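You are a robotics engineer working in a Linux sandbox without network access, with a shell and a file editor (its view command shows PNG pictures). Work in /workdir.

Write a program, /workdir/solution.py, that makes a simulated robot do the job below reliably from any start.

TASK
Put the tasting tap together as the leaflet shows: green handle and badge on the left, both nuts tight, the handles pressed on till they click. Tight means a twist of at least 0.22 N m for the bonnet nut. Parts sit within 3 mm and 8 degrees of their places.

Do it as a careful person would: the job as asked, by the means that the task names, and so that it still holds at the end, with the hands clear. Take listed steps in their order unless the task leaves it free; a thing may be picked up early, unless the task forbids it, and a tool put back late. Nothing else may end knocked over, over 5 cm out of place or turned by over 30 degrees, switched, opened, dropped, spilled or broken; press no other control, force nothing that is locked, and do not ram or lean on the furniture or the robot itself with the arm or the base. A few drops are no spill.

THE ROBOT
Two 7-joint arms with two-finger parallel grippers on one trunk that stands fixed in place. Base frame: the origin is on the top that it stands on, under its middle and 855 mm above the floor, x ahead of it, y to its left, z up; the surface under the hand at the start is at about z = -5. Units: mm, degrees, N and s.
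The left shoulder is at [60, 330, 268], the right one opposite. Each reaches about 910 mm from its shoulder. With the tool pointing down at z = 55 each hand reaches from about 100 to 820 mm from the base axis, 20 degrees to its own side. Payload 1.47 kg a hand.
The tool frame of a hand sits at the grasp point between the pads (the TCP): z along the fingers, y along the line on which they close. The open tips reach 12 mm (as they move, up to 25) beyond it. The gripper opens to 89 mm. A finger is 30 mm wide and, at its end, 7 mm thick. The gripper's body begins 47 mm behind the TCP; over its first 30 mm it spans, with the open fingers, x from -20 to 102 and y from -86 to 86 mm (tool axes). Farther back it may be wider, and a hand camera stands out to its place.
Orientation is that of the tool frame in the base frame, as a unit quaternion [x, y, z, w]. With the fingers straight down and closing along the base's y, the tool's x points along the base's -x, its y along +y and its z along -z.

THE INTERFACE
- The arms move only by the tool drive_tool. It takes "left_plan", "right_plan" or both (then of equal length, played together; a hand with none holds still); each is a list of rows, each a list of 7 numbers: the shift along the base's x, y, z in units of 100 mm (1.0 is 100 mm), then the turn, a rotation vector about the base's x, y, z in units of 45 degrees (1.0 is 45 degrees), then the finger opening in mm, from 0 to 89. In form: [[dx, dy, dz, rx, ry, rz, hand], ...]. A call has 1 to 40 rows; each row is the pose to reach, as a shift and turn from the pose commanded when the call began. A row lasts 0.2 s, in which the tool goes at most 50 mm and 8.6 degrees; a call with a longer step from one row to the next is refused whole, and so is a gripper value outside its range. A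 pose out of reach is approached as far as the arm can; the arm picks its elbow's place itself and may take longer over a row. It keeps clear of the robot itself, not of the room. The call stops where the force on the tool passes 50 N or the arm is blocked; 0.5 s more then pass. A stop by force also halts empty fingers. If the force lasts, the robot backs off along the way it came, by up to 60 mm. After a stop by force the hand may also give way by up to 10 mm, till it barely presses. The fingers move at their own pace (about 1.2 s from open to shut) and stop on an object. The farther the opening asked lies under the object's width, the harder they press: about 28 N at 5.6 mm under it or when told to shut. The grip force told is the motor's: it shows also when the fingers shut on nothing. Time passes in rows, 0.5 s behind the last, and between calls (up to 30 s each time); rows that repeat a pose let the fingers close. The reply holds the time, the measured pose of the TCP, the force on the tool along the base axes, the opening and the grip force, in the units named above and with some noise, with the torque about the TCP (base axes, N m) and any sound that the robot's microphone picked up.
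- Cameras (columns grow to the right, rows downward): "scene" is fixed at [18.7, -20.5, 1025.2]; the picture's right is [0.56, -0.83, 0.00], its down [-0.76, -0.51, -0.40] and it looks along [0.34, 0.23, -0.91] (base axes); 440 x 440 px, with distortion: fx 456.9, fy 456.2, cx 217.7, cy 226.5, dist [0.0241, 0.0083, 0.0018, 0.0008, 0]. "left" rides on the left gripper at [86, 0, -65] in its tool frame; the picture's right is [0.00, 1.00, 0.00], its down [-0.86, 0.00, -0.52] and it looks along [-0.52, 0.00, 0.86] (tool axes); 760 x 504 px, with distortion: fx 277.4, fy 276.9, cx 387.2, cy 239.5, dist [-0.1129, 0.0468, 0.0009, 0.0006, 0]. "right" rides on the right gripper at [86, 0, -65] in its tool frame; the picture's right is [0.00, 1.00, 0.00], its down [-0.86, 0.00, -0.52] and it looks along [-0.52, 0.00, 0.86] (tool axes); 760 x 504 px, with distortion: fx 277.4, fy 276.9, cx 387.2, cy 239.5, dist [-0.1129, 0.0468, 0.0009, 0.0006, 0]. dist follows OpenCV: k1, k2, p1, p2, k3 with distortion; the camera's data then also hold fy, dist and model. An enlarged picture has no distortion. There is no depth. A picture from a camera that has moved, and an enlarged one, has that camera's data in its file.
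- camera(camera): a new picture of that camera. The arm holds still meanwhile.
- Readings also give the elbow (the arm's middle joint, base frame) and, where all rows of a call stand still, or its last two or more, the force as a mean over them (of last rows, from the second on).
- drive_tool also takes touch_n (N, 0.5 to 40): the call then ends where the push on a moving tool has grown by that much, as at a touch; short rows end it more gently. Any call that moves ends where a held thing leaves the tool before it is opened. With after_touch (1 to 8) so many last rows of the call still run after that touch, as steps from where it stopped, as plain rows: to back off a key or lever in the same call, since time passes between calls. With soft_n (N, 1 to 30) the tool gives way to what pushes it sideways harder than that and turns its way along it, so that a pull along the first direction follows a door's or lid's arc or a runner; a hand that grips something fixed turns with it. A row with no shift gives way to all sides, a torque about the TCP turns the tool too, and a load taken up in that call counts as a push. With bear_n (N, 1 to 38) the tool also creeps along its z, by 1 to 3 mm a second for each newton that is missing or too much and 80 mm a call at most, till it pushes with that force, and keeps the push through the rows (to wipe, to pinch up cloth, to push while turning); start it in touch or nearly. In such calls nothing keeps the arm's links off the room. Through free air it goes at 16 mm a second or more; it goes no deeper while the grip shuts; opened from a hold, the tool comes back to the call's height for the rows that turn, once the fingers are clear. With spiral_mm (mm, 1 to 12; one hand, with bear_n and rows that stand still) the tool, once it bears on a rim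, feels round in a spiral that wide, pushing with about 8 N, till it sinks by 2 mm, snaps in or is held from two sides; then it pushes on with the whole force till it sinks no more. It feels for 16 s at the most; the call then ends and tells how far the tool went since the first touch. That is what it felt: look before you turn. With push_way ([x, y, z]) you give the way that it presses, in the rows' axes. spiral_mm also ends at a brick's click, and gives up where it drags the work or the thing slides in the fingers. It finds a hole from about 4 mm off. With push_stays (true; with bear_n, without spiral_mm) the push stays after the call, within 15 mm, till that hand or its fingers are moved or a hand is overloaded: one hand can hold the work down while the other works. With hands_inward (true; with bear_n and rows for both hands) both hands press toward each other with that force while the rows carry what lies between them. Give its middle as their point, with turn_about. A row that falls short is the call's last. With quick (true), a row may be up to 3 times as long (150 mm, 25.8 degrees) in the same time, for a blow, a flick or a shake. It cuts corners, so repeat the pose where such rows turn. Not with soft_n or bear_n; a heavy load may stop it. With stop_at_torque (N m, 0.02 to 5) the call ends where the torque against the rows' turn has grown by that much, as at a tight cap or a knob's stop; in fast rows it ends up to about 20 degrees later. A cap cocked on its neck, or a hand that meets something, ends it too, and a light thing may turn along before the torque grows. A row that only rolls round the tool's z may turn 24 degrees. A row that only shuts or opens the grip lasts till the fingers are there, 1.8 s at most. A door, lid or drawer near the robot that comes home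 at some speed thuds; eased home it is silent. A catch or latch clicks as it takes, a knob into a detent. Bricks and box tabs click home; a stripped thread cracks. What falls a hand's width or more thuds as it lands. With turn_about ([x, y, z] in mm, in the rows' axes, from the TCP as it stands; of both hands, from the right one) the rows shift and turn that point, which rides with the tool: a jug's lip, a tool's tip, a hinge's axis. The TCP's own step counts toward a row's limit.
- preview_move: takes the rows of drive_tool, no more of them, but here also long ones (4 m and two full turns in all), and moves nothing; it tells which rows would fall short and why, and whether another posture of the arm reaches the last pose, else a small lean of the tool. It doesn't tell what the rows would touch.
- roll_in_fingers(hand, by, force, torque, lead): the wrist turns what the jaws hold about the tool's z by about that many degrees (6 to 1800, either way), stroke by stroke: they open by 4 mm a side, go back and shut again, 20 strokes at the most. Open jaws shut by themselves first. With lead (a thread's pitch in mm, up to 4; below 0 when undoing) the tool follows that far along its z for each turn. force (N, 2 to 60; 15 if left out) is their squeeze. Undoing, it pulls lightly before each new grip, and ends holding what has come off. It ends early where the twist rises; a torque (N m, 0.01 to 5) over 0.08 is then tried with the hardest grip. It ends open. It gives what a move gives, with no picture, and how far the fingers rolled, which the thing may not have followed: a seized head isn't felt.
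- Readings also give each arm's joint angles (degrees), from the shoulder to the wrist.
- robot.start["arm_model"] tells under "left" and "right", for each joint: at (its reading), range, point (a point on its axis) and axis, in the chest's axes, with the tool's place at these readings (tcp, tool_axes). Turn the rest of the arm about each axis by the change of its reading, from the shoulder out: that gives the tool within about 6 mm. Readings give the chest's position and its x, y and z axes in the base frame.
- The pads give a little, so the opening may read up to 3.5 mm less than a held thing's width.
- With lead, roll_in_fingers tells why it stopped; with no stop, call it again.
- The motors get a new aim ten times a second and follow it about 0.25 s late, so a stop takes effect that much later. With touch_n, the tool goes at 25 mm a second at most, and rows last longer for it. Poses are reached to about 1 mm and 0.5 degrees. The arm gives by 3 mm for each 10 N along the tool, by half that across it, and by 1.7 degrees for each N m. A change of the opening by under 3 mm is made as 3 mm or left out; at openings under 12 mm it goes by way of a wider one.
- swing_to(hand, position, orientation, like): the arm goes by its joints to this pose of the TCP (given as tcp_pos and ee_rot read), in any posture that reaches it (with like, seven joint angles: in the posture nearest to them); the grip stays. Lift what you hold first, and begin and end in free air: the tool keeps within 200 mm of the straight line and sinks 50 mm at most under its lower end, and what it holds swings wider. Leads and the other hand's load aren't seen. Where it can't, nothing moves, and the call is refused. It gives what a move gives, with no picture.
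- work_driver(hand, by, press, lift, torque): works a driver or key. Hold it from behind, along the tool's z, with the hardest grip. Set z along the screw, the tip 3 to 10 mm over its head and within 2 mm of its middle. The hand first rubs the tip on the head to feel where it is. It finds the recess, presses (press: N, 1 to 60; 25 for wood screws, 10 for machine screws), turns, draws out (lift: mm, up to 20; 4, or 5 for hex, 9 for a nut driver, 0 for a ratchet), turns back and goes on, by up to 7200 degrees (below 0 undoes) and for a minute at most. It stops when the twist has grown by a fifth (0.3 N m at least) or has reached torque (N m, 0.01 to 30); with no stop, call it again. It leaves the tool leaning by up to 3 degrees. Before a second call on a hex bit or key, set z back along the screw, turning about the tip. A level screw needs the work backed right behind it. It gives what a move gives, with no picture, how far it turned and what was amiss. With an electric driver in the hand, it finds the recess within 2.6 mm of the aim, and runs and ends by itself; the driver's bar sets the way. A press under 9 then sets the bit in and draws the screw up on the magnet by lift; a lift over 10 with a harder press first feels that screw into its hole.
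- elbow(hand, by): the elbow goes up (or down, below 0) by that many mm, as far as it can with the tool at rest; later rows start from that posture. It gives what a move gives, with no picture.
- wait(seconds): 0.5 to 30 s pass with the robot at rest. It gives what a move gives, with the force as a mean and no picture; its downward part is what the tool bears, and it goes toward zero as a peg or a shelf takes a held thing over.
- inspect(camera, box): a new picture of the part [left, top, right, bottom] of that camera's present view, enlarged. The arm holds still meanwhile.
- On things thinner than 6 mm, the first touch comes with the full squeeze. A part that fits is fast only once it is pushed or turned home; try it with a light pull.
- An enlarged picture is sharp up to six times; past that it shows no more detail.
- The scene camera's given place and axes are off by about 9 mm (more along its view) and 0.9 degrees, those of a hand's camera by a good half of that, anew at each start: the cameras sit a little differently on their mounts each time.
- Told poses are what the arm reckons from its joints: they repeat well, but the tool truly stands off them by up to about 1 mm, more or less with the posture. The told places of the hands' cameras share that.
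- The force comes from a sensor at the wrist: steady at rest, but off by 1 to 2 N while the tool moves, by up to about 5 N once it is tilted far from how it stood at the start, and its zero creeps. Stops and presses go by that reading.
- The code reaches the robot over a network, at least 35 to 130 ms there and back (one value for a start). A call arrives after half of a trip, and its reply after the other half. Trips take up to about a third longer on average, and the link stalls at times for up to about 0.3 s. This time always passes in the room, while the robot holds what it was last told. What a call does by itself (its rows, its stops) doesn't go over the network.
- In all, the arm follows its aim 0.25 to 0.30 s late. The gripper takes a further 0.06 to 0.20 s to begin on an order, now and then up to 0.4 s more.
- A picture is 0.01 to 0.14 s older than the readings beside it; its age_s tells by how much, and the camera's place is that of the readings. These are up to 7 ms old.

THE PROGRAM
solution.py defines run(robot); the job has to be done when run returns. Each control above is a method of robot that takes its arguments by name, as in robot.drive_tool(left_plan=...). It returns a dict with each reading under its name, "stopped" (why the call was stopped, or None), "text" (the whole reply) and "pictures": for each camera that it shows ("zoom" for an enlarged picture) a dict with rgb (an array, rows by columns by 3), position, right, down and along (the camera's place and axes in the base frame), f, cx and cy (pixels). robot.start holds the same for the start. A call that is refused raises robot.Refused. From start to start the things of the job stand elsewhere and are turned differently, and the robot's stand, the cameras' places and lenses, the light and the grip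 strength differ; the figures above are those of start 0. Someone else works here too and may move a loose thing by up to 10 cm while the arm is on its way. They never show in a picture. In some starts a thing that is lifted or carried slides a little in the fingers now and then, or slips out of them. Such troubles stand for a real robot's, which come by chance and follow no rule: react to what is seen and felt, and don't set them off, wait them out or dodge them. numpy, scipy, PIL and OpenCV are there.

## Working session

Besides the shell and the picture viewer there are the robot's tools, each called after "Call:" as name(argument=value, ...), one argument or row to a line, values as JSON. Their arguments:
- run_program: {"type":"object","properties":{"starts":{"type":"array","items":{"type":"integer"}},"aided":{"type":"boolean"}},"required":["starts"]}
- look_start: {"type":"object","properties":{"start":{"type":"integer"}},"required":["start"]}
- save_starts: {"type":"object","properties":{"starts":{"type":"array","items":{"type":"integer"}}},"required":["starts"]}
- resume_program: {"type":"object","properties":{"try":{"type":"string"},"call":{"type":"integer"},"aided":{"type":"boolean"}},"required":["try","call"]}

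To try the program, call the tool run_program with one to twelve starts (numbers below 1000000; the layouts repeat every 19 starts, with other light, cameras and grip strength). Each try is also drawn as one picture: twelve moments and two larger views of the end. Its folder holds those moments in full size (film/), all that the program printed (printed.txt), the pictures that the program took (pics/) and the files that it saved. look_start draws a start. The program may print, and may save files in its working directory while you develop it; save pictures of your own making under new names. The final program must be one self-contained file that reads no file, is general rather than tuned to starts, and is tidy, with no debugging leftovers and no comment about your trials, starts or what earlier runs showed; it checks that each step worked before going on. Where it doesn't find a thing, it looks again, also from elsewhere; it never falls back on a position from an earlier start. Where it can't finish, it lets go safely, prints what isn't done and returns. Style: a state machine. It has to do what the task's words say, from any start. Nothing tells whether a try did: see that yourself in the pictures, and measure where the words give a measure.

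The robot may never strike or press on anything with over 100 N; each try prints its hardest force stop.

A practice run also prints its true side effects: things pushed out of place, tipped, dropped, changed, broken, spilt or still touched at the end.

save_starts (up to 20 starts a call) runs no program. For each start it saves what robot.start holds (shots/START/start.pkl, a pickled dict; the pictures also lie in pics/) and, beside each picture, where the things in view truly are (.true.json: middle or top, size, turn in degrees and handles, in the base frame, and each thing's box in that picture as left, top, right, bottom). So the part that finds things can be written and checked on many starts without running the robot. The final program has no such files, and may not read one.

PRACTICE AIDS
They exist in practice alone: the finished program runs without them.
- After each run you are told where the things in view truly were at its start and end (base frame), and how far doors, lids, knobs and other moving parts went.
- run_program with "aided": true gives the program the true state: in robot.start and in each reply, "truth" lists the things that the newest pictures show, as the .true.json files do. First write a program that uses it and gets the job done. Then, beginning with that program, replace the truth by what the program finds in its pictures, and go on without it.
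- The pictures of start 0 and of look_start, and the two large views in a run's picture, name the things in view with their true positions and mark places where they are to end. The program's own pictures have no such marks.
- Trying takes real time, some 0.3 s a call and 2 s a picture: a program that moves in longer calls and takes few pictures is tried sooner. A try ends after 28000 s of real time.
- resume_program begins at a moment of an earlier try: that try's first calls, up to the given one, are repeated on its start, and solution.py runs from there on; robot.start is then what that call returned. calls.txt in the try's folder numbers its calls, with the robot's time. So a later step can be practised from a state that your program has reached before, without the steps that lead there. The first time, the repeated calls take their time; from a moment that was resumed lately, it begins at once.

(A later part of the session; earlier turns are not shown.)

```bash
cd /workdir && cat src/p2_vision.py src/p3_arm.py
```

```text
# ---------------------------------------------------------------- vision

GREYS = ("white", "black", "steel")
PLAINNESS = ("red", "brass", "green", *GREYS)


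def ramp(x, low, high):
    return np.clip((x - low) / (high - low), 0, 1)


def tint(rgb, colour):
    """How much each pixel looks like the named colour, from 0 to 1."""
    log = np.log(cv2.GaussianBlur(rgb, (0, 0), 0.8) + 4)
    red, blue = log[..., 0] - log[..., 1], log[..., 2] - log[..., 1]
    board = ramp(blue - red, 0.3, 0.4) * ramp(blue, 0.05, 0.12)
    if colour == "blue":
        return board
    if colour == "red":
        return ramp(red, 0.45, 0.6) * ramp(blue, -0.6, -0.45)
    if colour == "brass":
        return ramp(blue, -0.55, -0.7) * ramp(red, -0.1, 0.02) * ramp(red, 0.55, 0.45)
    if colour == "green":
        return ramp(red, -0.25, -0.4) * ramp(blue, -0.1, -0.2)
    grey = ramp(np.hypot(red, blue), 0.3, 0.2)
    lightness = log[..., 1] - np.median(log[..., 1][board > 0.5] if board.mean() > 0.05 else log[..., 1] - 0.6)
    if colour == "white":
        return grey * ramp(lightness, 0.3, 0.6)
    if colour == "black":
        return grey * ramp(lightness, 0.5, 0.25)
    return grey


class View:
    """A picture, the pose of its camera and the hand that took it."""

    def __init__(self, picture, mount=EYE, tool=None, width=0.0):
        self.picture, self.tool, self.width = picture, tool, width
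        self.rgb = np.asarray(picture["rgb"], np.float32)
        self.size = np.array(self.rgb.shape[1::-1])
        self.told = EYE.copy()
        self.told[:3] = np.transpose([picture[k] for k in ("right", "down", "along", "position")])
        self.pose = self.told @ mount
        self.eye = place(self.pose)

    def project(self, points):
        pic = self.picture
        p = (np.asarray(points, float) - self.eye) @ self.pose[:3, :3]
        x, y = (np.clip(p[..., i] / np.maximum(p[..., 2], 1), -3, 3) for i in (0, 1))
        if pic.get("dist") is not None:
            k1, k2, p1, p2 = pic["dist"][:4]
            r = x * x + y * y
            g = 1 + k1 * r + k2 * r * r
            x, y = x * g + 2 * p1 * x * y + p2 * (r + 2 * x * x), y * g + p1 * (r + 2 * y * y) + 2 * p2 * x * y
        return np.stack([pic["cx"] + pic["f"] * x, pic["cy"] + pic.get("fy", pic["f"]) * y], -1)

    def shows(self, points):
        """Which points lie in the picture and not behind the hand."""
        uv = self.project(points)
        seen = ((uv > 2) & (uv < self.size - 3)).all(-1)
        if self.tool is not None:
            points, eye = apply(inv(self.tool), points), apply(inv(self.tool), [self.eye])
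            for block in fingers(self.width - 1) + [PALM]:
                seen &= ~block.hides(points, eye)
        return seen

    def sample(self, image, uv):
        uv = uv.astype(np.float32)
        return cv2.remap(image, uv[..., 0], uv[..., 1], cv2.INTER_LINEAR, borderMode=cv2.BORDER_REPLICATE)

    def from_above(self, frame, low, high, z, pitch=1.0):
        """The picture laid on a level plane of frame: colours, what is seen, and the plane's points."""
        x, y = np.meshgrid(np.arange(low[0], high[0], pitch), np.arange(low[1], high[1], pitch))
        points = apply(frame, np.c_[x.ravel(), y.ravel(), np.full(x.size, z)])
        seen = self.shows(points).reshape(x.shape)
        points = points.reshape(x.shape + (3,))
        return self.sample(self.rgb, self.project(points)), seen, points


@dataclass
class Fit:
    pose: np.ndarray
    edges: float        # share of the outline that the picture bears out
    colour: float       # share of the core that has the right colour
    stray: float        # distance from the guess, in sigmas

    @property
    def score(self):
        return self.edges - 0.3 * (1 - self.colour) ** 2 - 0.008 * self.stray ** 2

    @property
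    def good(self):
        return self.score > 0.45 and self.colour > 0.3


class Fitter:
    """Fits a shape to a view. The shape may move from a guess by sigma, along and about the axes of pivot."""

    def __init__(self, view, shape, guess, sigma, pivot=None):
        self.view, self.shape, self.sigma = view, shape, np.array(sigma, float)
        self.pivot = shift(*along(guess, shape.middle)) if pivot is None else pivot
        self.rest = inv(self.pivot) @ guess
        self.scale = view.picture["f"] / np.linalg.norm(along(guess, shape.middle) - view.eye)
        self.grain = max(1.2, 0.3 * self.scale)
        self.small = cv2.resize(view.rgb, None, fx=1 / self.grain, fy=1 / self.grain, interpolation=cv2.INTER_AREA)
        self.tint = tint(self.small, shape.colour)
        self.smooth = np.sqrt(cv2.GaussianBlur(view.rgb, (0, 0), 0.45 * self.grain) + 4)
        self.noise = 0.08 + 2.5 * np.median(np.linalg.norm(self.smooth[::4, 2:] - self.smooth[::4, :-2], axis=2))

    def pose(self, x):
        return self.pivot @ twist(x * self.sigma) @ self.rest

    def pixels(self, x, points):
        return self.view.project(apply(self.pose(x), points))

    def outline(self, x):
        """The shape's visible edge points, their pixels, their normals and how x moves them along those."""
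        pose = self.pose(x)
        eye = apply(inv(pose), [self.view.eye])[0]
        points, ways = map(np.concatenate, zip(*(body.edges(eye) for body in self.shape.bodies)))
        seen = self.view.shows(apply(pose, points))
        for body in self.shape.bodies:
            seen &= ~body.hides(points, eye)
        points, ways = points[seen], ways[seen]
        uv = self.pixels(x, points)
        normals = unit(self.pixels(x, points + 0.1 * ways) - uv)[:, ::-1] * [1, -1]
        slopes = ((self.pixels(x + 0.01 * np.eye(6), points) - uv) * normals).sum(-1).T / 0.01
        return points, uv, normals, slopes

    def edge_maps(self):
        """Strength of the picture's edges in eight directions."""
        image = np.sqrt(cv2.GaussianBlur(self.small, (0, 0), 0.6) + 4)
        gx, gy = cv2.Sobel(image, -1, 1, 0), cv2.Sobel(image, -1, 0, 1)
        xx, xy, yy = (gx * gx).sum(2), (gx * gy).sum(2), (gy * gy).sum(2)
        size = np.sqrt(xx + yy) + 1e-6
        ridge = np.maximum(size - 0.8 * cv2.GaussianBlur(size, (0, 0), 2.5), 0)
        strength = ridge ** 2 / (ridge ** 2 + (2 * np.median(size) + 0.3) ** 2)
        return [(strength * ((xx * c * c + 2 * xy * c * s + yy * s * s) / size ** 2) ** 4).astype(np.float32)
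                for c, s in ((np.cos(a), np.sin(a)) for a in np.arange(8) * np.pi / 8)]

    def cells(self, x, points):
        uv = np.clip((self.pixels(x, points) + 0.5) / self.grain, 0, np.subtract(self.tint.shape[::-1], 1)).astype(int)
        return uv[..., 1], uv[..., 0]

    def search(self):
        """Coarse to fine random search for the pose whose edges and colour agree best with the picture."""
        rng = np.random.default_rng(0)
        maps, core = self.edge_maps(), self.shape.core
        core = core[self.view.shows(apply(self.pose(np.zeros(6)), core))]
        best, tries = np.zeros(6), rng.normal(size=(3000, 6)) * rng.uniform(0.3, 1.6, (3000, 1))
        for blur in (5, 3, 2, 1, 1):
            points, _, normals, slopes = self.outline(best)
            if len(points) < 20:
                break
            soft = np.array([cv2.GaussianBlur(cv2.dilate(m, np.ones((blur | 1,) * 2)), (0, 0), 0.7 * blur) for m in maps])
            some = rng.permutation(len(points))[:160]
            directions = np.rint(heading(normals[some]) / 22.5).astype(int) % 8
            score = soft[(directions, *self.cells(tries, points[some]))].mean(1) - 0.004 * (tries ** 2).sum(1)
            score += 0.25 * self.tint[self.cells(tries, core)].sum(1) / max(len(core), 1)
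            parents = tries[np.argsort(-score)[:50]]
            best = parents[0]
            stiffness = slopes.T @ slopes / (len(points) * (0.35 * blur * self.grain) ** 2) + 4 * np.eye(6)
            jitter = rng.multivariate_normal(np.zeros(6), inv(stiffness), 1000)
            tries = np.r_[parents, np.repeat(parents, 20, 0) + jitter]
        return best

    def nearest_edges(self, uv, normals, reach):
        """Offsets along the normals to the picture's edges, and how clear these are."""
        t = np.arange(-int(reach) - 2, int(reach) + 3)
        lines = uv[:, None] + normals[:, None] * t[:, None]
        across = normals[:, None, ::-1] * [1, -1] * self.grain
        profile = sum(self.view.sample(self.smooth, lines + k * across) for k in (-1, 0, 1)) / 3
        slope = np.linalg.norm(profile[:, 2:] - profile[:, :-2], axis=2)
        left, mid, right = slope[:, :-2], slope[:, 1:-1], slope[:, 2:]
        clear = mid ** 2 / (mid ** 2 + self.noise ** 2) * (mid >= left) * (mid >= right)
        pick = np.arange(len(uv)), (clear * mid ** 0.3 * np.exp(-(t[2:-2] / reach) ** 2)).argmax(1)
        fine = 0.5 * (left - right) / np.minimum(left - 2 * mid + right, -1e-6)
        return t[2:-2][pick[1]] + np.clip(fine[pick], -1, 1), clear[pick]

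    def fit(self):
        x = self.search()
        for reach in (3, 2.5, 2, 2, 2, 2):
            points, uv, normals, slopes = self.outline(x)
            if len(points) < 20:
                return Fit(self.pose(x), 0.0, 0.0, 0.0)
            offsets, clear = self.nearest_edges(uv, normals, reach * self.grain)
            agree = clear / (1 + (offsets / self.grain) ** 4)
            weighted = slopes.T * agree / (0.8 * self.grain) ** 2
            x = x + np.linalg.solve(weighted @ slopes + np.eye(6), weighted @ offsets - x)
        core = self.shape.core[self.view.shows(apply(self.pose(x), self.shape.core))]
        return Fit(self.pose(x), agree.mean(), self.tint[self.cells(x, core)].sum() / max(len(core), 1), np.linalg.norm(x))


# ---------------------------------------------------------------- the arms

class Trouble(Exception):
    """A step didn't go as it should."""


class Chain:
    """Kinematics of one arm, for many postures at once."""

    def __init__(self, start, side):
        model = start["arm_model"][side]
        chest = EYE.copy()
        chest[:3] = np.transpose([*start["chest axes"], start["chest position"]])
        self.zero = np.array(model["at"], float)
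        self.points = apply(chest, model["point"])
        self.axes = unit(np.array(model["axis"], float)) @ chest[:3, :3].T
        self.tool = chest @ np.r_[np.transpose([*model["tool_axes"], model["tcp"]]), EYE[3:]]
        self.limits = np.array(model["range"], float) + [4, -4]
        self.limits[3] = 45, 178        # neither stretched out nor folded against the shoulder
        self.limits[5, 1] = 135         # the camera keeps off the forearm

    def forward(self, q):
        """Tool poses, and a point on and the direction of each joint's axis."""
        m = np.tile(EYE, (len(q), 1, 1))
        points, axes = [], []
        for point, axis, turned in zip(self.points, self.axes, (q - self.zero).T):
            points.append(m[:, :3, :3] @ point + place(m))
            axes.append(m[:, :3, :3] @ axis)
            joint = twist(turned[:, None] * np.r_[0, 0, 0, axis])
            joint[:, :3, 3] = point - joint[:, :3, :3] @ point
            m = m @ joint
        return m @ self.tool, np.stack(points, 1), np.stack(axes, 1)

    def follow(self, q, goals, free=1, rounds=3):
        """The least joint motion that takes the tools to goals, as the controller makes it; NaN if there is none."""
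        lost = np.isnan(q).any(1)
        q = np.where(lost[:, None], self.zero, q)
        for _ in range(rounds + 1):
            tool, points, axes = self.forward(q)
            turned = Rotation.from_matrix(goals[..., :3, :3] @ np.swapaxes(tool[:, :3, :3], 1, 2)).as_rotvec()
            error = np.c_[place(goals) - place(tool), 200 * turned]
            slopes = np.concatenate([np.cross(axes, place(tool)[:, None] - points), 200 * axes], 2).swapaxes(1, 2) * free
            pull = np.linalg.solve(slopes @ slopes.swapaxes(1, 2) + 25 * np.eye(6), error[..., None])
            step = np.degrees(slopes.swapaxes(1, 2) @ pull)[..., 0]
            q = q + step / np.maximum(1, np.abs(step[:, :6]).max(1, keepdims=True) / 25)
        return np.where((lost | (np.linalg.norm(error, axis=1) > 1))[:, None], np.nan, q)

    def postures(self, goals):
        """For each goal, postures with the elbow at several places."""
        seeds = np.array([[0, -20, elbow, 120, 0, 60, 0] for elbow in (0, -20, 20, -42, 42, -65, 65)], float)
        q = np.tile(seeds, (len(goals), 1))
        goals = np.repeat(goals, len(seeds), 0)
        q[:, 0] = self.axes[0, 2] * heading(along(goals, -250) - self.points[0]) - q[:, 2]
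        tool, _, axes = self.forward(q)
        have, want = tool[:, :3, 0], goals[:, :3, 0]
        q[:, 6] = np.degrees(np.arctan2((np.cross(have, want) * axes[:, 6]).sum(1), (have * want).sum(1)))
        return wrap(self.follow(q, goals, [1, 1, 0, 1, 1, 1, 1], 10)).reshape(-1, len(seeds), 7)

    def slack(self, q):
        """Degrees left to the nearest joint limit."""
        return np.nan_to_num(np.minimum(q - self.limits[:, 0], self.limits[:, 1] - q).min(-1), nan=-1.0)

    def links(self, q):
        """Balls (x, y, z, radius) that cover the arm, from the shoulder to the flange."""
        tool, points, axes = self.forward(q)
        shoulder, elbow, wrist = points[:, 1], points[:, 3], points[:, 5]
        upper = unit(points[:, 2] - shoulder)
        fore = axes[:, 4] * np.sign((axes[:, 4] * (wrist - elbow)).sum(1, keepdims=True))
        cover = [(shoulder + 95 * axes[:, 1], 52), (shoulder + 95 * axes[:, 1] + 100 * upper, 50), (shoulder, 58),
                 (shoulder + 130 * upper, 55), (shoulder + 220 * upper, 52), (elbow, 58), (elbow + 95 * axes[:, 3], 54),
                 ((elbow + wrist) / 2 - 85 * fore + 65 * axes[:, 3], 54), (wrist - 170 * fore, 58),
                 (wrist - 110 * fore, 52), (wrist - 55 * fore, 52), (wrist, 56), (wrist - 55 * axes[:, 5], 50),
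                 (along(tool, -250) - 50 * axes[:, 5], 54), (along(tool, -250), 58), (along(tool, -185), 50)]
        return np.stack([np.c_[centre, np.full(len(q), r)] for centre, r in cover], 1)


class Arm:
    """One arm with its gripper and camera. It keeps track of the commanded pose, which the rows refer to."""

    def __init__(self, robot, side):
        self.robot, self.side = robot, side
        self.sign = 1 if side == "left" else -1
        self.chain = Chain(robot.start, side)
        self.mount, self.tower = EYE, EYE
        self.sounds = ""
        self.read(robot.start)
        self.camera_on_tool = inv(self.tool) @ View(robot.start["pictures"][side]).told
        self.aim, self.opening = self.tool, min(self.width, 89.0)

    def read(self, reply):
        self.tool = twist([*reply[self.side + "_tcp_pos"], *Rotation.from_quat(reply[self.side + "_ee_rot"]).as_rotvec(degrees=True)])
        self.q = np.array(reply[self.side + "_joint angles"], float)
        self.force = np.array(reply[self.side + "_ft_force"], float)
        self.width = reply[self.side + "_width"]
        self.sounds += str(reply.get("heard", ""))
        self.still = False
        return reply["stopped"]

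    def drive(self, steps, **options):
        rows = [[*(step[:3] / 100), *(step[3:] / 45), self.opening] for step in np.array(steps, float)]
        return self.read(self.robot.drive_tool(**{self.side + "_plan": np.array(rows).tolist()}, **options))

    def line(self, goal, stride=35.0, touch=None):
        """Goes straight to goal, at most stride mm a row. Returns why it stopped short, if it did."""
        step = step_between(self.aim, goal)
        count = int(np.clip(np.ceil(max(np.linalg.norm(step[:3]) / stride, np.linalg.norm(step[3:]) / 7)), 1, 40))
        stopped = self.drive(np.linspace(0 * step, step, count + 1)[1:], **({"touch_n": touch} if touch else {}))
        if stopped and touch:
            done = (place(self.tool) - place(self.aim)) @ step[:3] / max(step[:3] @ step[:3], 1e-9)
            self.aim = stepped(self.aim, done * step)
        else:
            self.aim = goal
        if np.linalg.norm(place(self.tool) - place(self.aim)) > 2 and (stopped or np.linalg.norm(self.force) < 6):
            self.aim = self.tool
        return stopped

    def bear(self, force, **options):
        """Presses straight down with that force."""
        self.drive(np.zeros((8, 6)), bear_n=force, push_way=[0, 0, -1], **options)
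        self.aim = self.tool

    def lift(self, height, stride=25.0):
        return self.line(shift(z=height) @ self.aim, stride)

    def swing(self, q):
        goal = self.chain.forward(q[None])[0][0]
        turned = Rotation.from_matrix(goal[:3, :3])
        stopped = self.read(self.robot.swing_to(hand=self.side, position=place(goal).tolist(),
                                                orientation=turned.as_quat().tolist(), like=q.tolist()))
        self.aim = self.tool if stopped else twist([*place(goal), *turned.as_rotvec(degrees=True)])
        return stopped

    def grip(self, opening):
        """Sets the opening and waits till the fingers stand still."""
        self.opening = opening
        for _ in range(4):
            before = self.width
            self.drive(np.zeros((2, 6)))
            if abs(self.width - opening) < 1 or abs(self.width - before) < 0.4:
                break

    def settle(self):
        """Lets the hand come to rest, as a picture is a little older than the pose told with it."""
        if not self.still:
            self.read(self.robot.wait(seconds=0.5))
            self.still = True

    def camera(self):
        self.settle()
        return View(self.robot.camera(camera=self.side)["pictures"][self.side], self.mount, self.tool, self.width)

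    def lens(self):
        """The camera's present geometry, without taking a picture."""
        view = View(self.robot.start["pictures"][self.side], EYE, self.tool, self.width)
        view.pose = self.tool @ self.camera_on_tool @ self.mount
        view.eye = place(view.pose)
        return view

    def zoom(self, points, margin):
        """An enlarged picture of points and of margin mm round them."""
        self.settle()
        lens = self.lens()
        uv = lens.project((np.asarray(points)[:, None] + margin * np.r_[lens.pose[:3, :2].T, -lens.pose[:3, :2].T]).reshape(-1, 3))
        low, high = np.clip(uv.min(0), 0, lens.size), np.clip(uv.max(0), 0, lens.size)
        half = lens.size * np.clip(((high - low) / lens.size).max(), 1 / 6, 0.98) / 2
        middle = np.clip((low + high) / 2, half, lens.size - half)
        reply = self.robot.inspect(camera=self.side, box=[int(v) for v in (*(middle - half), *(middle + half))])
        return View(reply["pictures"]["zoom"], self.mount, self.tool, self.width)

    def measure(self, shape, guess, *sigmas, pivot=None):
        """Fits a shape near a guess. Each further, wider sigma is believed only if it fits clearly better."""
        view = self.zoom(apply(guess, shape.extent), 2 * max(sigmas[-1][:3]) + 3)
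        fits = [Fitter(view, shape, guess, sigma, pivot).fit() for sigma in sigmas]
        return fits[np.argmax([fit.score - 0.06 * rank for rank, fit in enumerate(fits)])]
```

```bash
cd /workdir && cat src/p4_plan.py src/p5_find.py
```

```text
# ---------------------------------------------------------------- planning

# The bench's bay round the board, in the tower's frame: bench top, board, tower base, tray, the board's rail,
# side frame, the leaning leaflet in three steps, the back frame, and the strip where the drinks are kept.
FAR = 3000
BAY = np.array([((-FAR, -FAR, -FAR), (FAR, FAR, -9)), ((*BOARD[0], -FAR), (*BOARD[1], 0)), ((*BASE[0], 0), (*BASE[1], 12)),
                ((-98, -89, 0), (-13, 89, 24)), ((140, -340, 0), (FAR, 340, 26)), ((-135, 390, 0), (FAR, FAR, FAR)),
                ((165, -FAR, 0), (FAR, FAR, 90)), ((205, -FAR, 0), (FAR, FAR, 180)), ((255, -FAR, 0), (FAR, FAR, 270)),
                ((315, -FAR, 0), (FAR, FAR, FAR)), ((-10, -FAR, -9), (FAR, -485, 270)), ((-125, -FAR, -9), (FAR, -485, 165))], float)
TOWER = np.concatenate([rod((58, 0, 20), (58, 0, 150), 27), rod((58, -72, 163), (58, 72, 163), 29),
                        rod((58, -30, 194), (58, 30, 194), 12)] + [moved(tap, np.r_[
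                            rod((0, 0, 150), (0, 0, 168), 15), rod((10, 0, 163), (62, 0, 163), 13),
                            rod((-5, 0, 143), (-20, 0, 116), 7)]) for tap in TAPS.values()])
BOTTLES = np.concatenate([rod((x, y, -5), (x, y, 235), 37.5, 0.45) for x, y in ((28, -471), (126, -463))])
MAST = np.r_[rod((35, 0, 20), (35, 0, 90), 65), rod((35, 0, 150), (35, 0, 800), 25)]


def box_gap(points, low, high):
    out = np.maximum(low - points, points - high)
    return np.linalg.norm(np.maximum(out, 0), axis=-1) + np.minimum(out.max(-1), 0)


def ball_gap(some, others):
    """Least distance between a set of balls (on the last axis but one) and other balls."""
    apart = np.linalg.norm(some[..., :, None, :3] - others[..., None, :, :3], axis=-1)
    return (apart - some[..., :, None, 3] - others[..., None, :, 3]).min((-1, -2))


class Planner:
    """Finds postures and ways for one arm that keep clear of the bay, of the robot and of the given balls.
    The more troubles there have been, the more it varies its choices."""

    def __init__(self, arm, other, balls, troubles):
        self.arm, self.chain, self.to_tower, self.troubles = arm, arm.chain, inv(arm.tower), troubles
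        self.balls = np.concatenate([balls, moved(arm.tower, np.r_[TOWER, BOTTLES]), MAST,
                                     other.chain.links(other.q[None])[0], moved(other.tool, HAND_BALLS)])
        self.column = rod(self.chain.points[0] * [1, 1, 0], self.chain.points[0], 45)

    def bay_gap(self, points):
        points = points @ self.to_tower[:3, :3].T + place(self.to_tower)
        return np.min([box_gap(points, low, high) for low, high in BAY], 0)

    def hand_gaps(self, tools, width):
        """Least distance of the fingers' ends from the bay, and any other least distance of the hand."""
        blocks = fingers(width) + HAND
        dots = np.concatenate([block.dots(16 if block.high[2] > 0 else 40) for block in blocks])
        bay = self.bay_gap(apply(tools, dots))
        near = np.linalg.norm(self.balls[:, :3] - along(tools, -70)[:, None], axis=2).min(0) < 190 + self.balls[:, 3]
        centres, radii = apply(inv(tools), self.balls[near, :3]), self.balls[near, 3]
        gaps = [(box_gap(centres, block.low, block.high) - radii).min(1, initial=60) for block in blocks]
        return bay[:, dots[:, 2] > 0].min(1), np.min(gaps + [bay[:, dots[:, 2] <= 0].min(1)], 0)

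    def arm_gap(self, q):
        links = self.chain.links(q)
        hand = np.concatenate([links[:, -5:], moved(self.chain.forward(q)[0], HAND_BALLS * [1, 1, 1, 0.7])], 1)
        return np.min([(self.bay_gap(links[:, 3:, :3]) - links[:, 3:, 3]).min(1), ball_gap(links[:, 3:], self.balls),
                       ball_gap(hand, self.column), ball_gap(hand, links[:, :4])], 0)

    def rate(self, paths, widths):
        """Rates paths of tool poses. Gives each posture's cost, infinite if it won't do, and its joints at the path's start."""
        cost = np.where(angle(paths[:, -1, :3, 2], -UP) < 100, 0.0, np.inf)
        for k in range(paths.shape[1] - 1, -1, -1):
            for width in widths:
                live = np.flatnonzero(np.isfinite(cost))
                if len(live):
                    tips, rest = self.hand_gaps(paths[live, k], width)
                    cost[live] = np.maximum(cost[live], np.where((tips > 0.4) & (rest > 1), 8 / (np.abs(rest) + 2), np.inf))
        live = np.flatnonzero(np.isfinite(cost))
        ends = self.chain.postures(paths[live if len(live) else [0], -1])
        total, joints = np.full((len(paths), ends.shape[1]), np.inf), np.zeros((len(paths),) + ends.shape[1:])
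        which, posture = np.nonzero(self.chain.slack(ends[:len(live)]) > 0)
        if len(which):
            q, slack, gap = ends[which, posture], np.inf, np.inf
            for k in range(paths.shape[1] - 1, -1, -1):
                q = self.chain.follow(q, paths[live[which], k])
                slack = np.minimum(slack, self.chain.slack(q))
                if k in (0, paths.shape[1] - 1):
                    gap = np.minimum(gap, self.arm_gap(np.nan_to_num(q)))
            rating = cost[live[which]] + 30 / (np.abs(gap) + 5) + 5 / (np.abs(slack) + 3) + np.abs(q[:, 2]) / 150 + (q[:, 4] / 120) ** 4
            total[live[which], posture] = np.where((slack > 0) & (gap > 8), rating, np.inf)
            joints[live[which], posture] = np.nan_to_num(q)
        return total, joints

    def choices(self, paths, widths, penalty=0.0):
        """(cost, index of the path, joints at its start) of all that will do, the best first."""
        cost, joints = self.rate(paths, widths)
        whim = np.clip(self.troubles - 1, 0, 3) * np.random.default_rng(self.troubles).random(len(cost))
        cost = cost + (penalty + whim)[:, None]
        order = zip(*np.unravel_index(np.argsort(cost, axis=None), cost.shape))
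        return [(cost[i, j], i, joints[i, j]) for i, j in order if np.isfinite(cost[i, j])]

    def blindness(self, tools, point):
        """A cost for what stands between the camera and a point."""
        eyes = place(tools @ self.arm.camera_on_tool)[..., None, :]
        share = np.linspace(0.1, 0.8, 7)[:, None]
        cone = eyes + share * (point - eyes)
        near = self.balls[np.linalg.norm(self.balls[:, :3] - point, axis=1).argsort()[:50]]
        return np.clip(-ball_gap(np.concatenate([cone, 20 * share + 0 * cone[..., :1]], -1), near), 0, 20) / 4

    def takes(self, part, handling, room):
        """Ways to take a part with the fingers opened that much wider than it, the best first."""
        found = []
        for width in dict.fromkeys(hold.width for hold in handling.holds):
            options = [(hold, grip) for hold in handling.holds if hold.width == width
                       for grip in handling.alike(hold.grip) if angle((part.pose @ grip)[:3, 2], -UP) < 55]
            if options:
                opening, paths = min(width + room, 89), np.array([way_down(part.pose @ grip) for _, grip in options])
                penalty = self.blindness(paths[:, :2], part.middle).max(1) + [hold.cost + 20 / room for hold, _ in options]
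                found += [Take(cost, self.arm, part, *options[i], q, opening) for cost, i, q in self.choices(paths, [opening, width], penalty)]
        return sorted(found, key=lambda take: take.cost)

    def transfers(self, takes, seat, handling):
        """The best of takes after which the part can be put on seat, each with the posture to do that from."""
        found = []
        for hold in dict.fromkeys(take.hold for take in takes if take.hold.seats):
            mine = [take for take in takes if take.hold is hold][:25]
            if found and mine[0].cost > min(take.cost for take in found):
                break
            puts = self.choices(np.array([way_in(seat, handling, grip) for grip in handling.alike(hold.grip)]), [hold.width + 14])
            pairs = [replace(take, cost=take.cost + cost + apart(self.arm.q, take.q) + apart(take.q, q), then=q)
                     for take, (cost, _, q) in product(mine, puts[:25])]
            found += sorted(pairs, key=lambda take: take.cost)[:12:3]
        return sorted(found, key=lambda take: take.cost)

    def climb(self, q, width, load=None):
        """Postures along a straight rise from q, as far as that is free."""
        tool, ladder = self.chain.forward(q[None])[0], [q]
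        for rise in np.arange(30, 470 - tool[0, 2, 3], 30):
            risen = shift(z=rise) @ tool
            q = self.chain.follow(ladder[-1][None], risen)
            if self.chain.slack(q)[0] < -1e-9 or self.arm_gap(q)[0] < 4 or self.hand_gaps(risen, width)[1][0] < -1:
                break
            if load is not None and ball_gap(moved(risen, load), self.balls) < np.minimum(ball_gap(moved(tool, load), self.balls), 0):
                break
            ladder.append(q[0])
        return ladder

    def free(self, q0, q1, width, load):
        """Whether the straight way in joint space is clear."""
        q = np.linspace(q0, q1, 3 + int(np.abs((q1 - q0) * [1, 1, 1, 1, 1, 1, 0.4]).max() / 4))
        tools = self.chain.forward(q)[0]
        gaps = [*self.hand_gaps(tools, width), self.arm_gap(q)]
        if load is not None:
            balls = moved(tools, load)
            gaps += [ball_gap(balls, self.balls), (self.bay_gap(balls[..., :3]) - balls[..., 3]).min(1)]
        out = np.linspace(0, len(q) - 1, len(q))
        return all((gap >= np.minimum(15, np.minimum(gap[0] + 2 * out, gap[-1] + 2 * out[::-1]) - 2)).all() for gap in gaps)

    def route(self, q0, q1, width, load=None, high=False):
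        """Postures to swing through between a rise from q0 and a descent to q1, as low or as high as may be, or None."""
        up, down = self.climb(q0, width, load), self.climb(q1, width, load)
        pairs = {(min(i, len(up) - 1), min(j, len(down) - 1)) for i, j in product((0, 1, 3, 5, 7, 9, 11, 14), repeat=2)}
        for i, j in sorted(pairs, key=sum, reverse=high):
            if self.free(up[i], down[j], width, load):
                return [up[i], down[j]]
        stops = np.array([self.arm.tower @ shift(x, self.arm.sign * y, z) @ turn(z=spin) @ turn(x=180)
                          for x, y, z, spin in product((-40, 70), (60, 200), (300, 410), (0, 90, 180, 270))])
        detours = sorted((q for _, _, q in self.choices(stops[:, None], [width])), key=lambda q: apart(q0, q) + apart(q, q1))
        for q in detours[:40]:
            first = next((a for a in up[::-3] if self.free(a, q, width, load)), None)
            last = next((b for b in down[::-3] if first is not None and self.free(q, b, width, load)), None)
            if last is not None:
                return [first, q, last]
        return None

    def halves(self, q0, q1):
        """Splits a swing till each piece keeps near its chord."""
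        start, middle, end = place(self.chain.forward(np.linspace(q0, q1, 3))[0])
        bulge = middle - (start + end) / 2
        if np.linalg.norm(bulge) < 90 and bulge[2] > -25:
            return [q1]
        return self.halves(q0, (q0 + q1) / 2) + self.halves((q0 + q1) / 2, q1)

    def travel(self, q, load=None):
        """Takes the arm to posture q, by a higher way if the robot refuses the low one. False if there is none."""
        arm = self.arm
        for high in (False, True):
            way = [q] if np.abs(q - arm.q).max() < 0.5 else self.route(arm.q, q, max(arm.width, arm.opening), load, high)
            if way is None:
                break
            top, goal = self.chain.forward(np.array([way[0], q]))[0]
            stopped = top[2, 3] > arm.tool[2, 3] + 10 and arm.lift(top[2, 3] - arm.tool[2, 3], 40)
            try:
                for a, b in zip(way, way[1:]):
                    for piece in self.halves(a, b):
                        stopped = stopped or arm.swing(piece)
            except arm.robot.Refused:
                continue
            stopped = stopped or (arm.aim[2, 3] > goal[2, 3] + 10 and arm.line(goal))
            if stopped or np.linalg.norm(place(arm.tool) - place(goal)) > 5:
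                raise Trouble(f"the {arm.side} arm stopped on its way ({stopped})")
            return True
        return False

    def go(self, paths, width, penalty=0.0, load=None):
        """Takes the hand to the start of the best of some paths, and gives that path."""
        paths = np.array(paths)
        ranked = sorted(self.choices(paths, [width], penalty), key=lambda c: c[0] + apart(self.arm.q, c[2]))
        for _, index, q in ranked[:8]:
            if self.travel(q, load):
                return paths[index]
        raise Trouble(f"the {self.arm.side} arm finds no way")

    def back_off(self):
        """Lifts the hand off what it touches, as far as there is room."""
        self.arm.lift(np.clip(30 * (len(self.climb(self.arm.q, self.arm.width)) - 1), 15, 60), 10)


@dataclass(eq=False)
class Take:
    """A way to take a part: the grip, the posture and opening to start from, and the posture to carry it to."""
    cost: float
    arm: Arm
    part: Part
    hold: Hold
    grip: np.ndarray
    q: np.ndarray
    opening: float
    then: np.ndarray = None


def apart(q0, q1):
    """Cost of the swing between two postures."""
    return np.abs(q1 - q0).max() / 200 + np.abs(q1 - q0)[:6].max() / 200


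def way_down(tool, height=70.0):
    """Tool poses from above to a grasp, as steeply as the plane of the fingers allows."""
    y = tool[:3, 1]
    poses = np.tile(tool, (4, 1, 1))
    poses[:, :3, 3] += np.outer([height, height / 2, height / 5, 0], unit(UP - y[2] * y))
    return poses


def way_in(seat, handling, grip):
    """Tool poses that take a part, held with grip, to where it rests on its seat."""
    marks = np.array(handling.way_in + [(0, 0, handling.proud)], float)
    marks = np.concatenate([spread(a, b, 30)[:-1] for a, b in zip(marks, marks[1:])] + [marks[-1:]])
    return seat @ twist(np.c_[marks, 0 * marks]) @ grip


# ---------------------------------------------------------------- finding things

def within(points, corners, margin=0.0):
    low, high = corners
    return ((points[..., :2] > np.subtract(low, margin)) & (points[..., :2] < np.add(high, margin))).all(-1)


def find_board(views):
    """The tower's rough pose from where the blue board shows, and how well that fits, from 0 to 1."""
    pitch, blue = 4.0, []
    for view in views:
        colours, seen, points = view.from_above(EYE, (-60, -760), (860, 860), 4, pitch)
        blue.append(tint(colours, "blue") * seen)
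    blue = np.mean(blue, 0).astype(np.float32)
    spots = np.stack(np.meshgrid(np.arange(-300, 301, pitch), np.arange(-420, 421, pitch)), -1)
    fits = []
    for yaw in np.arange(-40, 40.1, 1.0):
        local = spots @ turn(z=yaw)[:2, :2]
        board = within(local, BOARD) & (local[..., 0] < RAIL) & ~within(local, BASE)
        pattern = np.where(board, 1.0, -1.5 * within(local, BOARD, 40)) / board.sum()
        _, score, _, (i, j) = cv2.minMaxLoc(cv2.matchTemplate(blue, pattern.astype(np.float32), cv2.TM_CCORR))
        fits.append((shift(*points[j + spots.shape[0] // 2, i + spots.shape[1] // 2]) @ turn(z=yaw), score))
    return max(fits, key=lambda fit: fit[1])


class Calibration:
    """Finds the tower and how a camera sits on its hand, from looks at both collars from several sides."""
    BETWEEN = shift(-30, 0, COLLAR_Z)
    TOPS = np.array([(0, -57.5, 16), (0, 57.5, 16)])
    SIGMA = np.array([3, 3, 7, 0.4, 0.4, 0.4, 15, 15, 8, 0.02, 0.02, 3])

    def __init__(self, arm):
        self.arm, self.rough, self.looks, self.error = arm, arm.tower, [], np.inf

    def poses(self, x):
        mount, tower = twist((x * self.SIGMA).reshape(2, 6))
        return mount, self.rough @ tower

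    def misfit(self, x):
        mount, tower = self.poses(x)
        misses = np.array([np.cross(apply(inv(camera @ mount) @ tower @ self.BETWEEN, self.TOPS), rays) for camera, rays in self.looks])
        return np.r_[misses.mean(1), 2 * (misses[:, 0] - misses[:, 1])].ravel()

    def look(self):
        arm = self.arm
        guess = arm.tower @ self.BETWEEN
        view = arm.zoom(apply(guess, COLLARS.extent), 15 if self.looks else 35)
        fit = Fitter(view, COLLARS, guess, (9, 9, 6, 0.7, 0.5, 2)).fit()
        if fit.good:
            self.looks.append((view.told, unit(apply(inv(view.pose) @ fit.pose, self.TOPS))))
            x = least_squares(lambda x: np.r_[self.misfit(x) / 0.4, x], np.zeros(12)).x
            arm.mount, arm.tower = self.poses(x)
            self.error = np.abs(self.misfit(x)).max()


def ground(points):
    """Height of the bench, the board, the tower's base or the tray under points of the tower's frame."""
    return np.max([np.where(within(points, (low[:2], high[:2])), high[2], -FAR) for low, high in BAY[:4]], 0)


class Search:
    """Looks for loose parts: colours in one view suggest where they are, enlarged pictures confirm it."""
    IN_HOLDER, STANDING, LYING = (2, 2, 0.3, 0.1, 0.1, 1.5), (3, 3, 1, 0.5, 0.5, 8), (3, 3, 2.5, 8, 8, 8)

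    def __init__(self, arm, view, before, known):
        self.arm, self.view = arm, view
        spots = np.stack(np.meshgrid(np.arange(-300.0, 260, 4), arm.sign * np.arange(-110.0, 480, 4), 0.0), -1).reshape(-1, 3)
        spots[:, 2] = ground(spots)
        self.spots = spots[view.shows(apply(arm.tower, spots)) & ((spots[:, 0] < RAIL) | (spots[:, 1] < BOARD[0][1]))]
        self.telling = np.maximum(self.board(), self.changes(before))
        self.open = np.ones(view.rgb.shape[:2], np.float32)
        self.explain(known)

    def board(self):
        """Where the blue board lies in the picture."""
        blue = within(self.spots, BOARD, -6) & ~within(self.spots, BASE, 6)
        board = np.zeros(self.view.rgb.shape[:2], np.float32)
        u, v = self.view.project(apply(self.arm.tower, self.spots[blue])).astype(int).T
        board[v, u] = 1
        return cv2.morphologyEx(board, cv2.MORPH_CLOSE, np.ones((7, 7)))

    def changes(self, before):
        """Where the picture differs from an earlier one from the same place."""
        marks = apply(self.arm.tower, self.spots[::37])
        warp = cv2.findHomography(before.project(marks), self.view.project(marks))[0]
        now, then = (np.log(cv2.GaussianBlur(rgb, (0, 0), 0.9) + 15) for rgb in (
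            self.view.rgb, cv2.warpPerspective(before.rgb, warp, self.view.size.tolist(), borderMode=cv2.BORDER_REPLICATE)))
        then += np.median(now - then, (0, 1))
        excess = np.maximum(now - cv2.dilate(then, None), cv2.erode(then, None) - now).mean(2)
        return cv2.morphologyEx(ramp(excess, 0.03, 0.08), cv2.MORPH_CLOSE, np.ones((9, 9)))

    def explain(self, balls):
        """Leaves out what these balls cover."""
        radii = self.view.picture["f"] * balls[:, 3] / np.linalg.norm(balls[:, :3] - self.view.eye, axis=1)
        for uv, radius in zip(self.view.project(balls[:, :3]), radii):
            cv2.circle(self.open, np.clip(uv, -9999, 9999).astype(int).tolist(), int(radius + 1), 0, -1)

    def share(self, mask, shape, poses):
        """How much of the shape's core the mask covers, at each pose."""
        return self.view.sample(mask, self.view.project(apply(poses.reshape(-1, 4, 4), shape.core))).mean(1)

    def mask(self, shape):
        """Where the shape's colour shows. Shades of grey tell something only against the board or where they are new."""
        mask = tint(self.view.rgb, shape.colour) * self.open
        if shape.colour in GREYS:
            mask *= self.telling
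        if shape.colour == "steel":
            mask *= 1 - 0.7 * tint(self.view.rgb, "black")
        return cv2.GaussianBlur(mask, (0, 0), 0.8)

    def guesses(self, shape):
        """Parts that the colours suggest: in the holders first, then resting anywhere in any way they can."""
        view, tower, mask = self.view, self.arm.tower, self.mask(shape)
        held = [Part(shape, tower @ shift(*spot), self.IN_HOLDER) for spot in HOLDERS.get(shape, ()) if spot[1] * self.arm.sign > 0]
        voted = [(1 + self.share(mask, shape, part.pose)[0], part) for part in held if view.shows([part.middle])[0]]
        near = cv2.dilate(mask, np.ones((9, 9)))
        for tilt, height, headings in shape.rests + shape.perches:
            spots = self.spots + [0, 0, height]
            uv = np.clip(view.project(apply(tower, spots)), 0, view.size - 1).astype(int)
            spots = spots[near[uv[:, 1], uv[:, 0]] > 0.35]
            spots = spots[::1 + len(spots) * len(headings) // 30000]
            turns = np.array([shape.resting(tilt, a) for a in headings])
            poses = (tower @ twist(np.c_[spots, 0 * spots])[:, None] @ turns).reshape(-1, 4, 4) if len(spots) else tower[None]
            votes = self.share(mask, shape, poses)
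            for _ in range(8):
                best = poses[votes.argmax()]
                if votes.max() > 0.3:
                    voted.append((votes.max(), Part(shape, best, self.STANDING if height > TALL else self.LYING)))
                same = np.linalg.norm(along(poses, shape.middle) - along(best, shape.middle), axis=1) < 30
                alike = (angle(poses[:, :3, 2], best[:3, 2]) < 50) | (votes < 0.75 * votes.max())
                votes[same & alike] = 0
        return [part for _, part in sorted(voted, key=lambda vote: -vote[0])]

    def parts(self, shape, count):
        """Up to count parts of this shape, the clearest first."""
        view, guesses, found = self.view, self.guesses(shape), []
        while sum(fit.score > 0.6 for fit, _ in found) < count:
            guesses = [part for part in guesses if self.share(self.open, shape, part.pose) > 0.4]
            if not guesses:
                break
            ray = unit(guesses[0].middle - view.eye)
            rivals = [part for part in guesses if np.linalg.norm(np.cross(part.middle - view.eye, ray)) < 30]
            guesses = [part for part in guesses if part not in rivals]
            close_up, fits = self.arm.zoom(np.concatenate([apply(part.pose, shape.extent) for part in rivals]), 12), []
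            for part in rivals:
                fits.append((Fitter(close_up, shape, part.pose, part.sigma).fit(), part.sigma))
                if fits[-1][0].score > 0.6 and part.sigma == self.IN_HOLDER:
                    break
            fit, sigma = max(fits, key=lambda f: f[0].score)
            if fit.good:
                found.append((fit, sigma))
                if fit.score > 0.6:
                    self.explain(moved(fit.pose, shape.balls))
        parts = distinct([Part(shape, fit.pose, sigma) for fit, sigma in sorted(found, key=lambda f: -f[0].score)])[:count]
        for part in parts:
            self.explain(part.balls)
        return parts


def distinct(parts):
    """The parts without those that lie where an earlier one does."""
    return [part for i, part in enumerate(parts) if all(np.linalg.norm(part.middle - other.middle) > 12 for other in parts[:i])]
```

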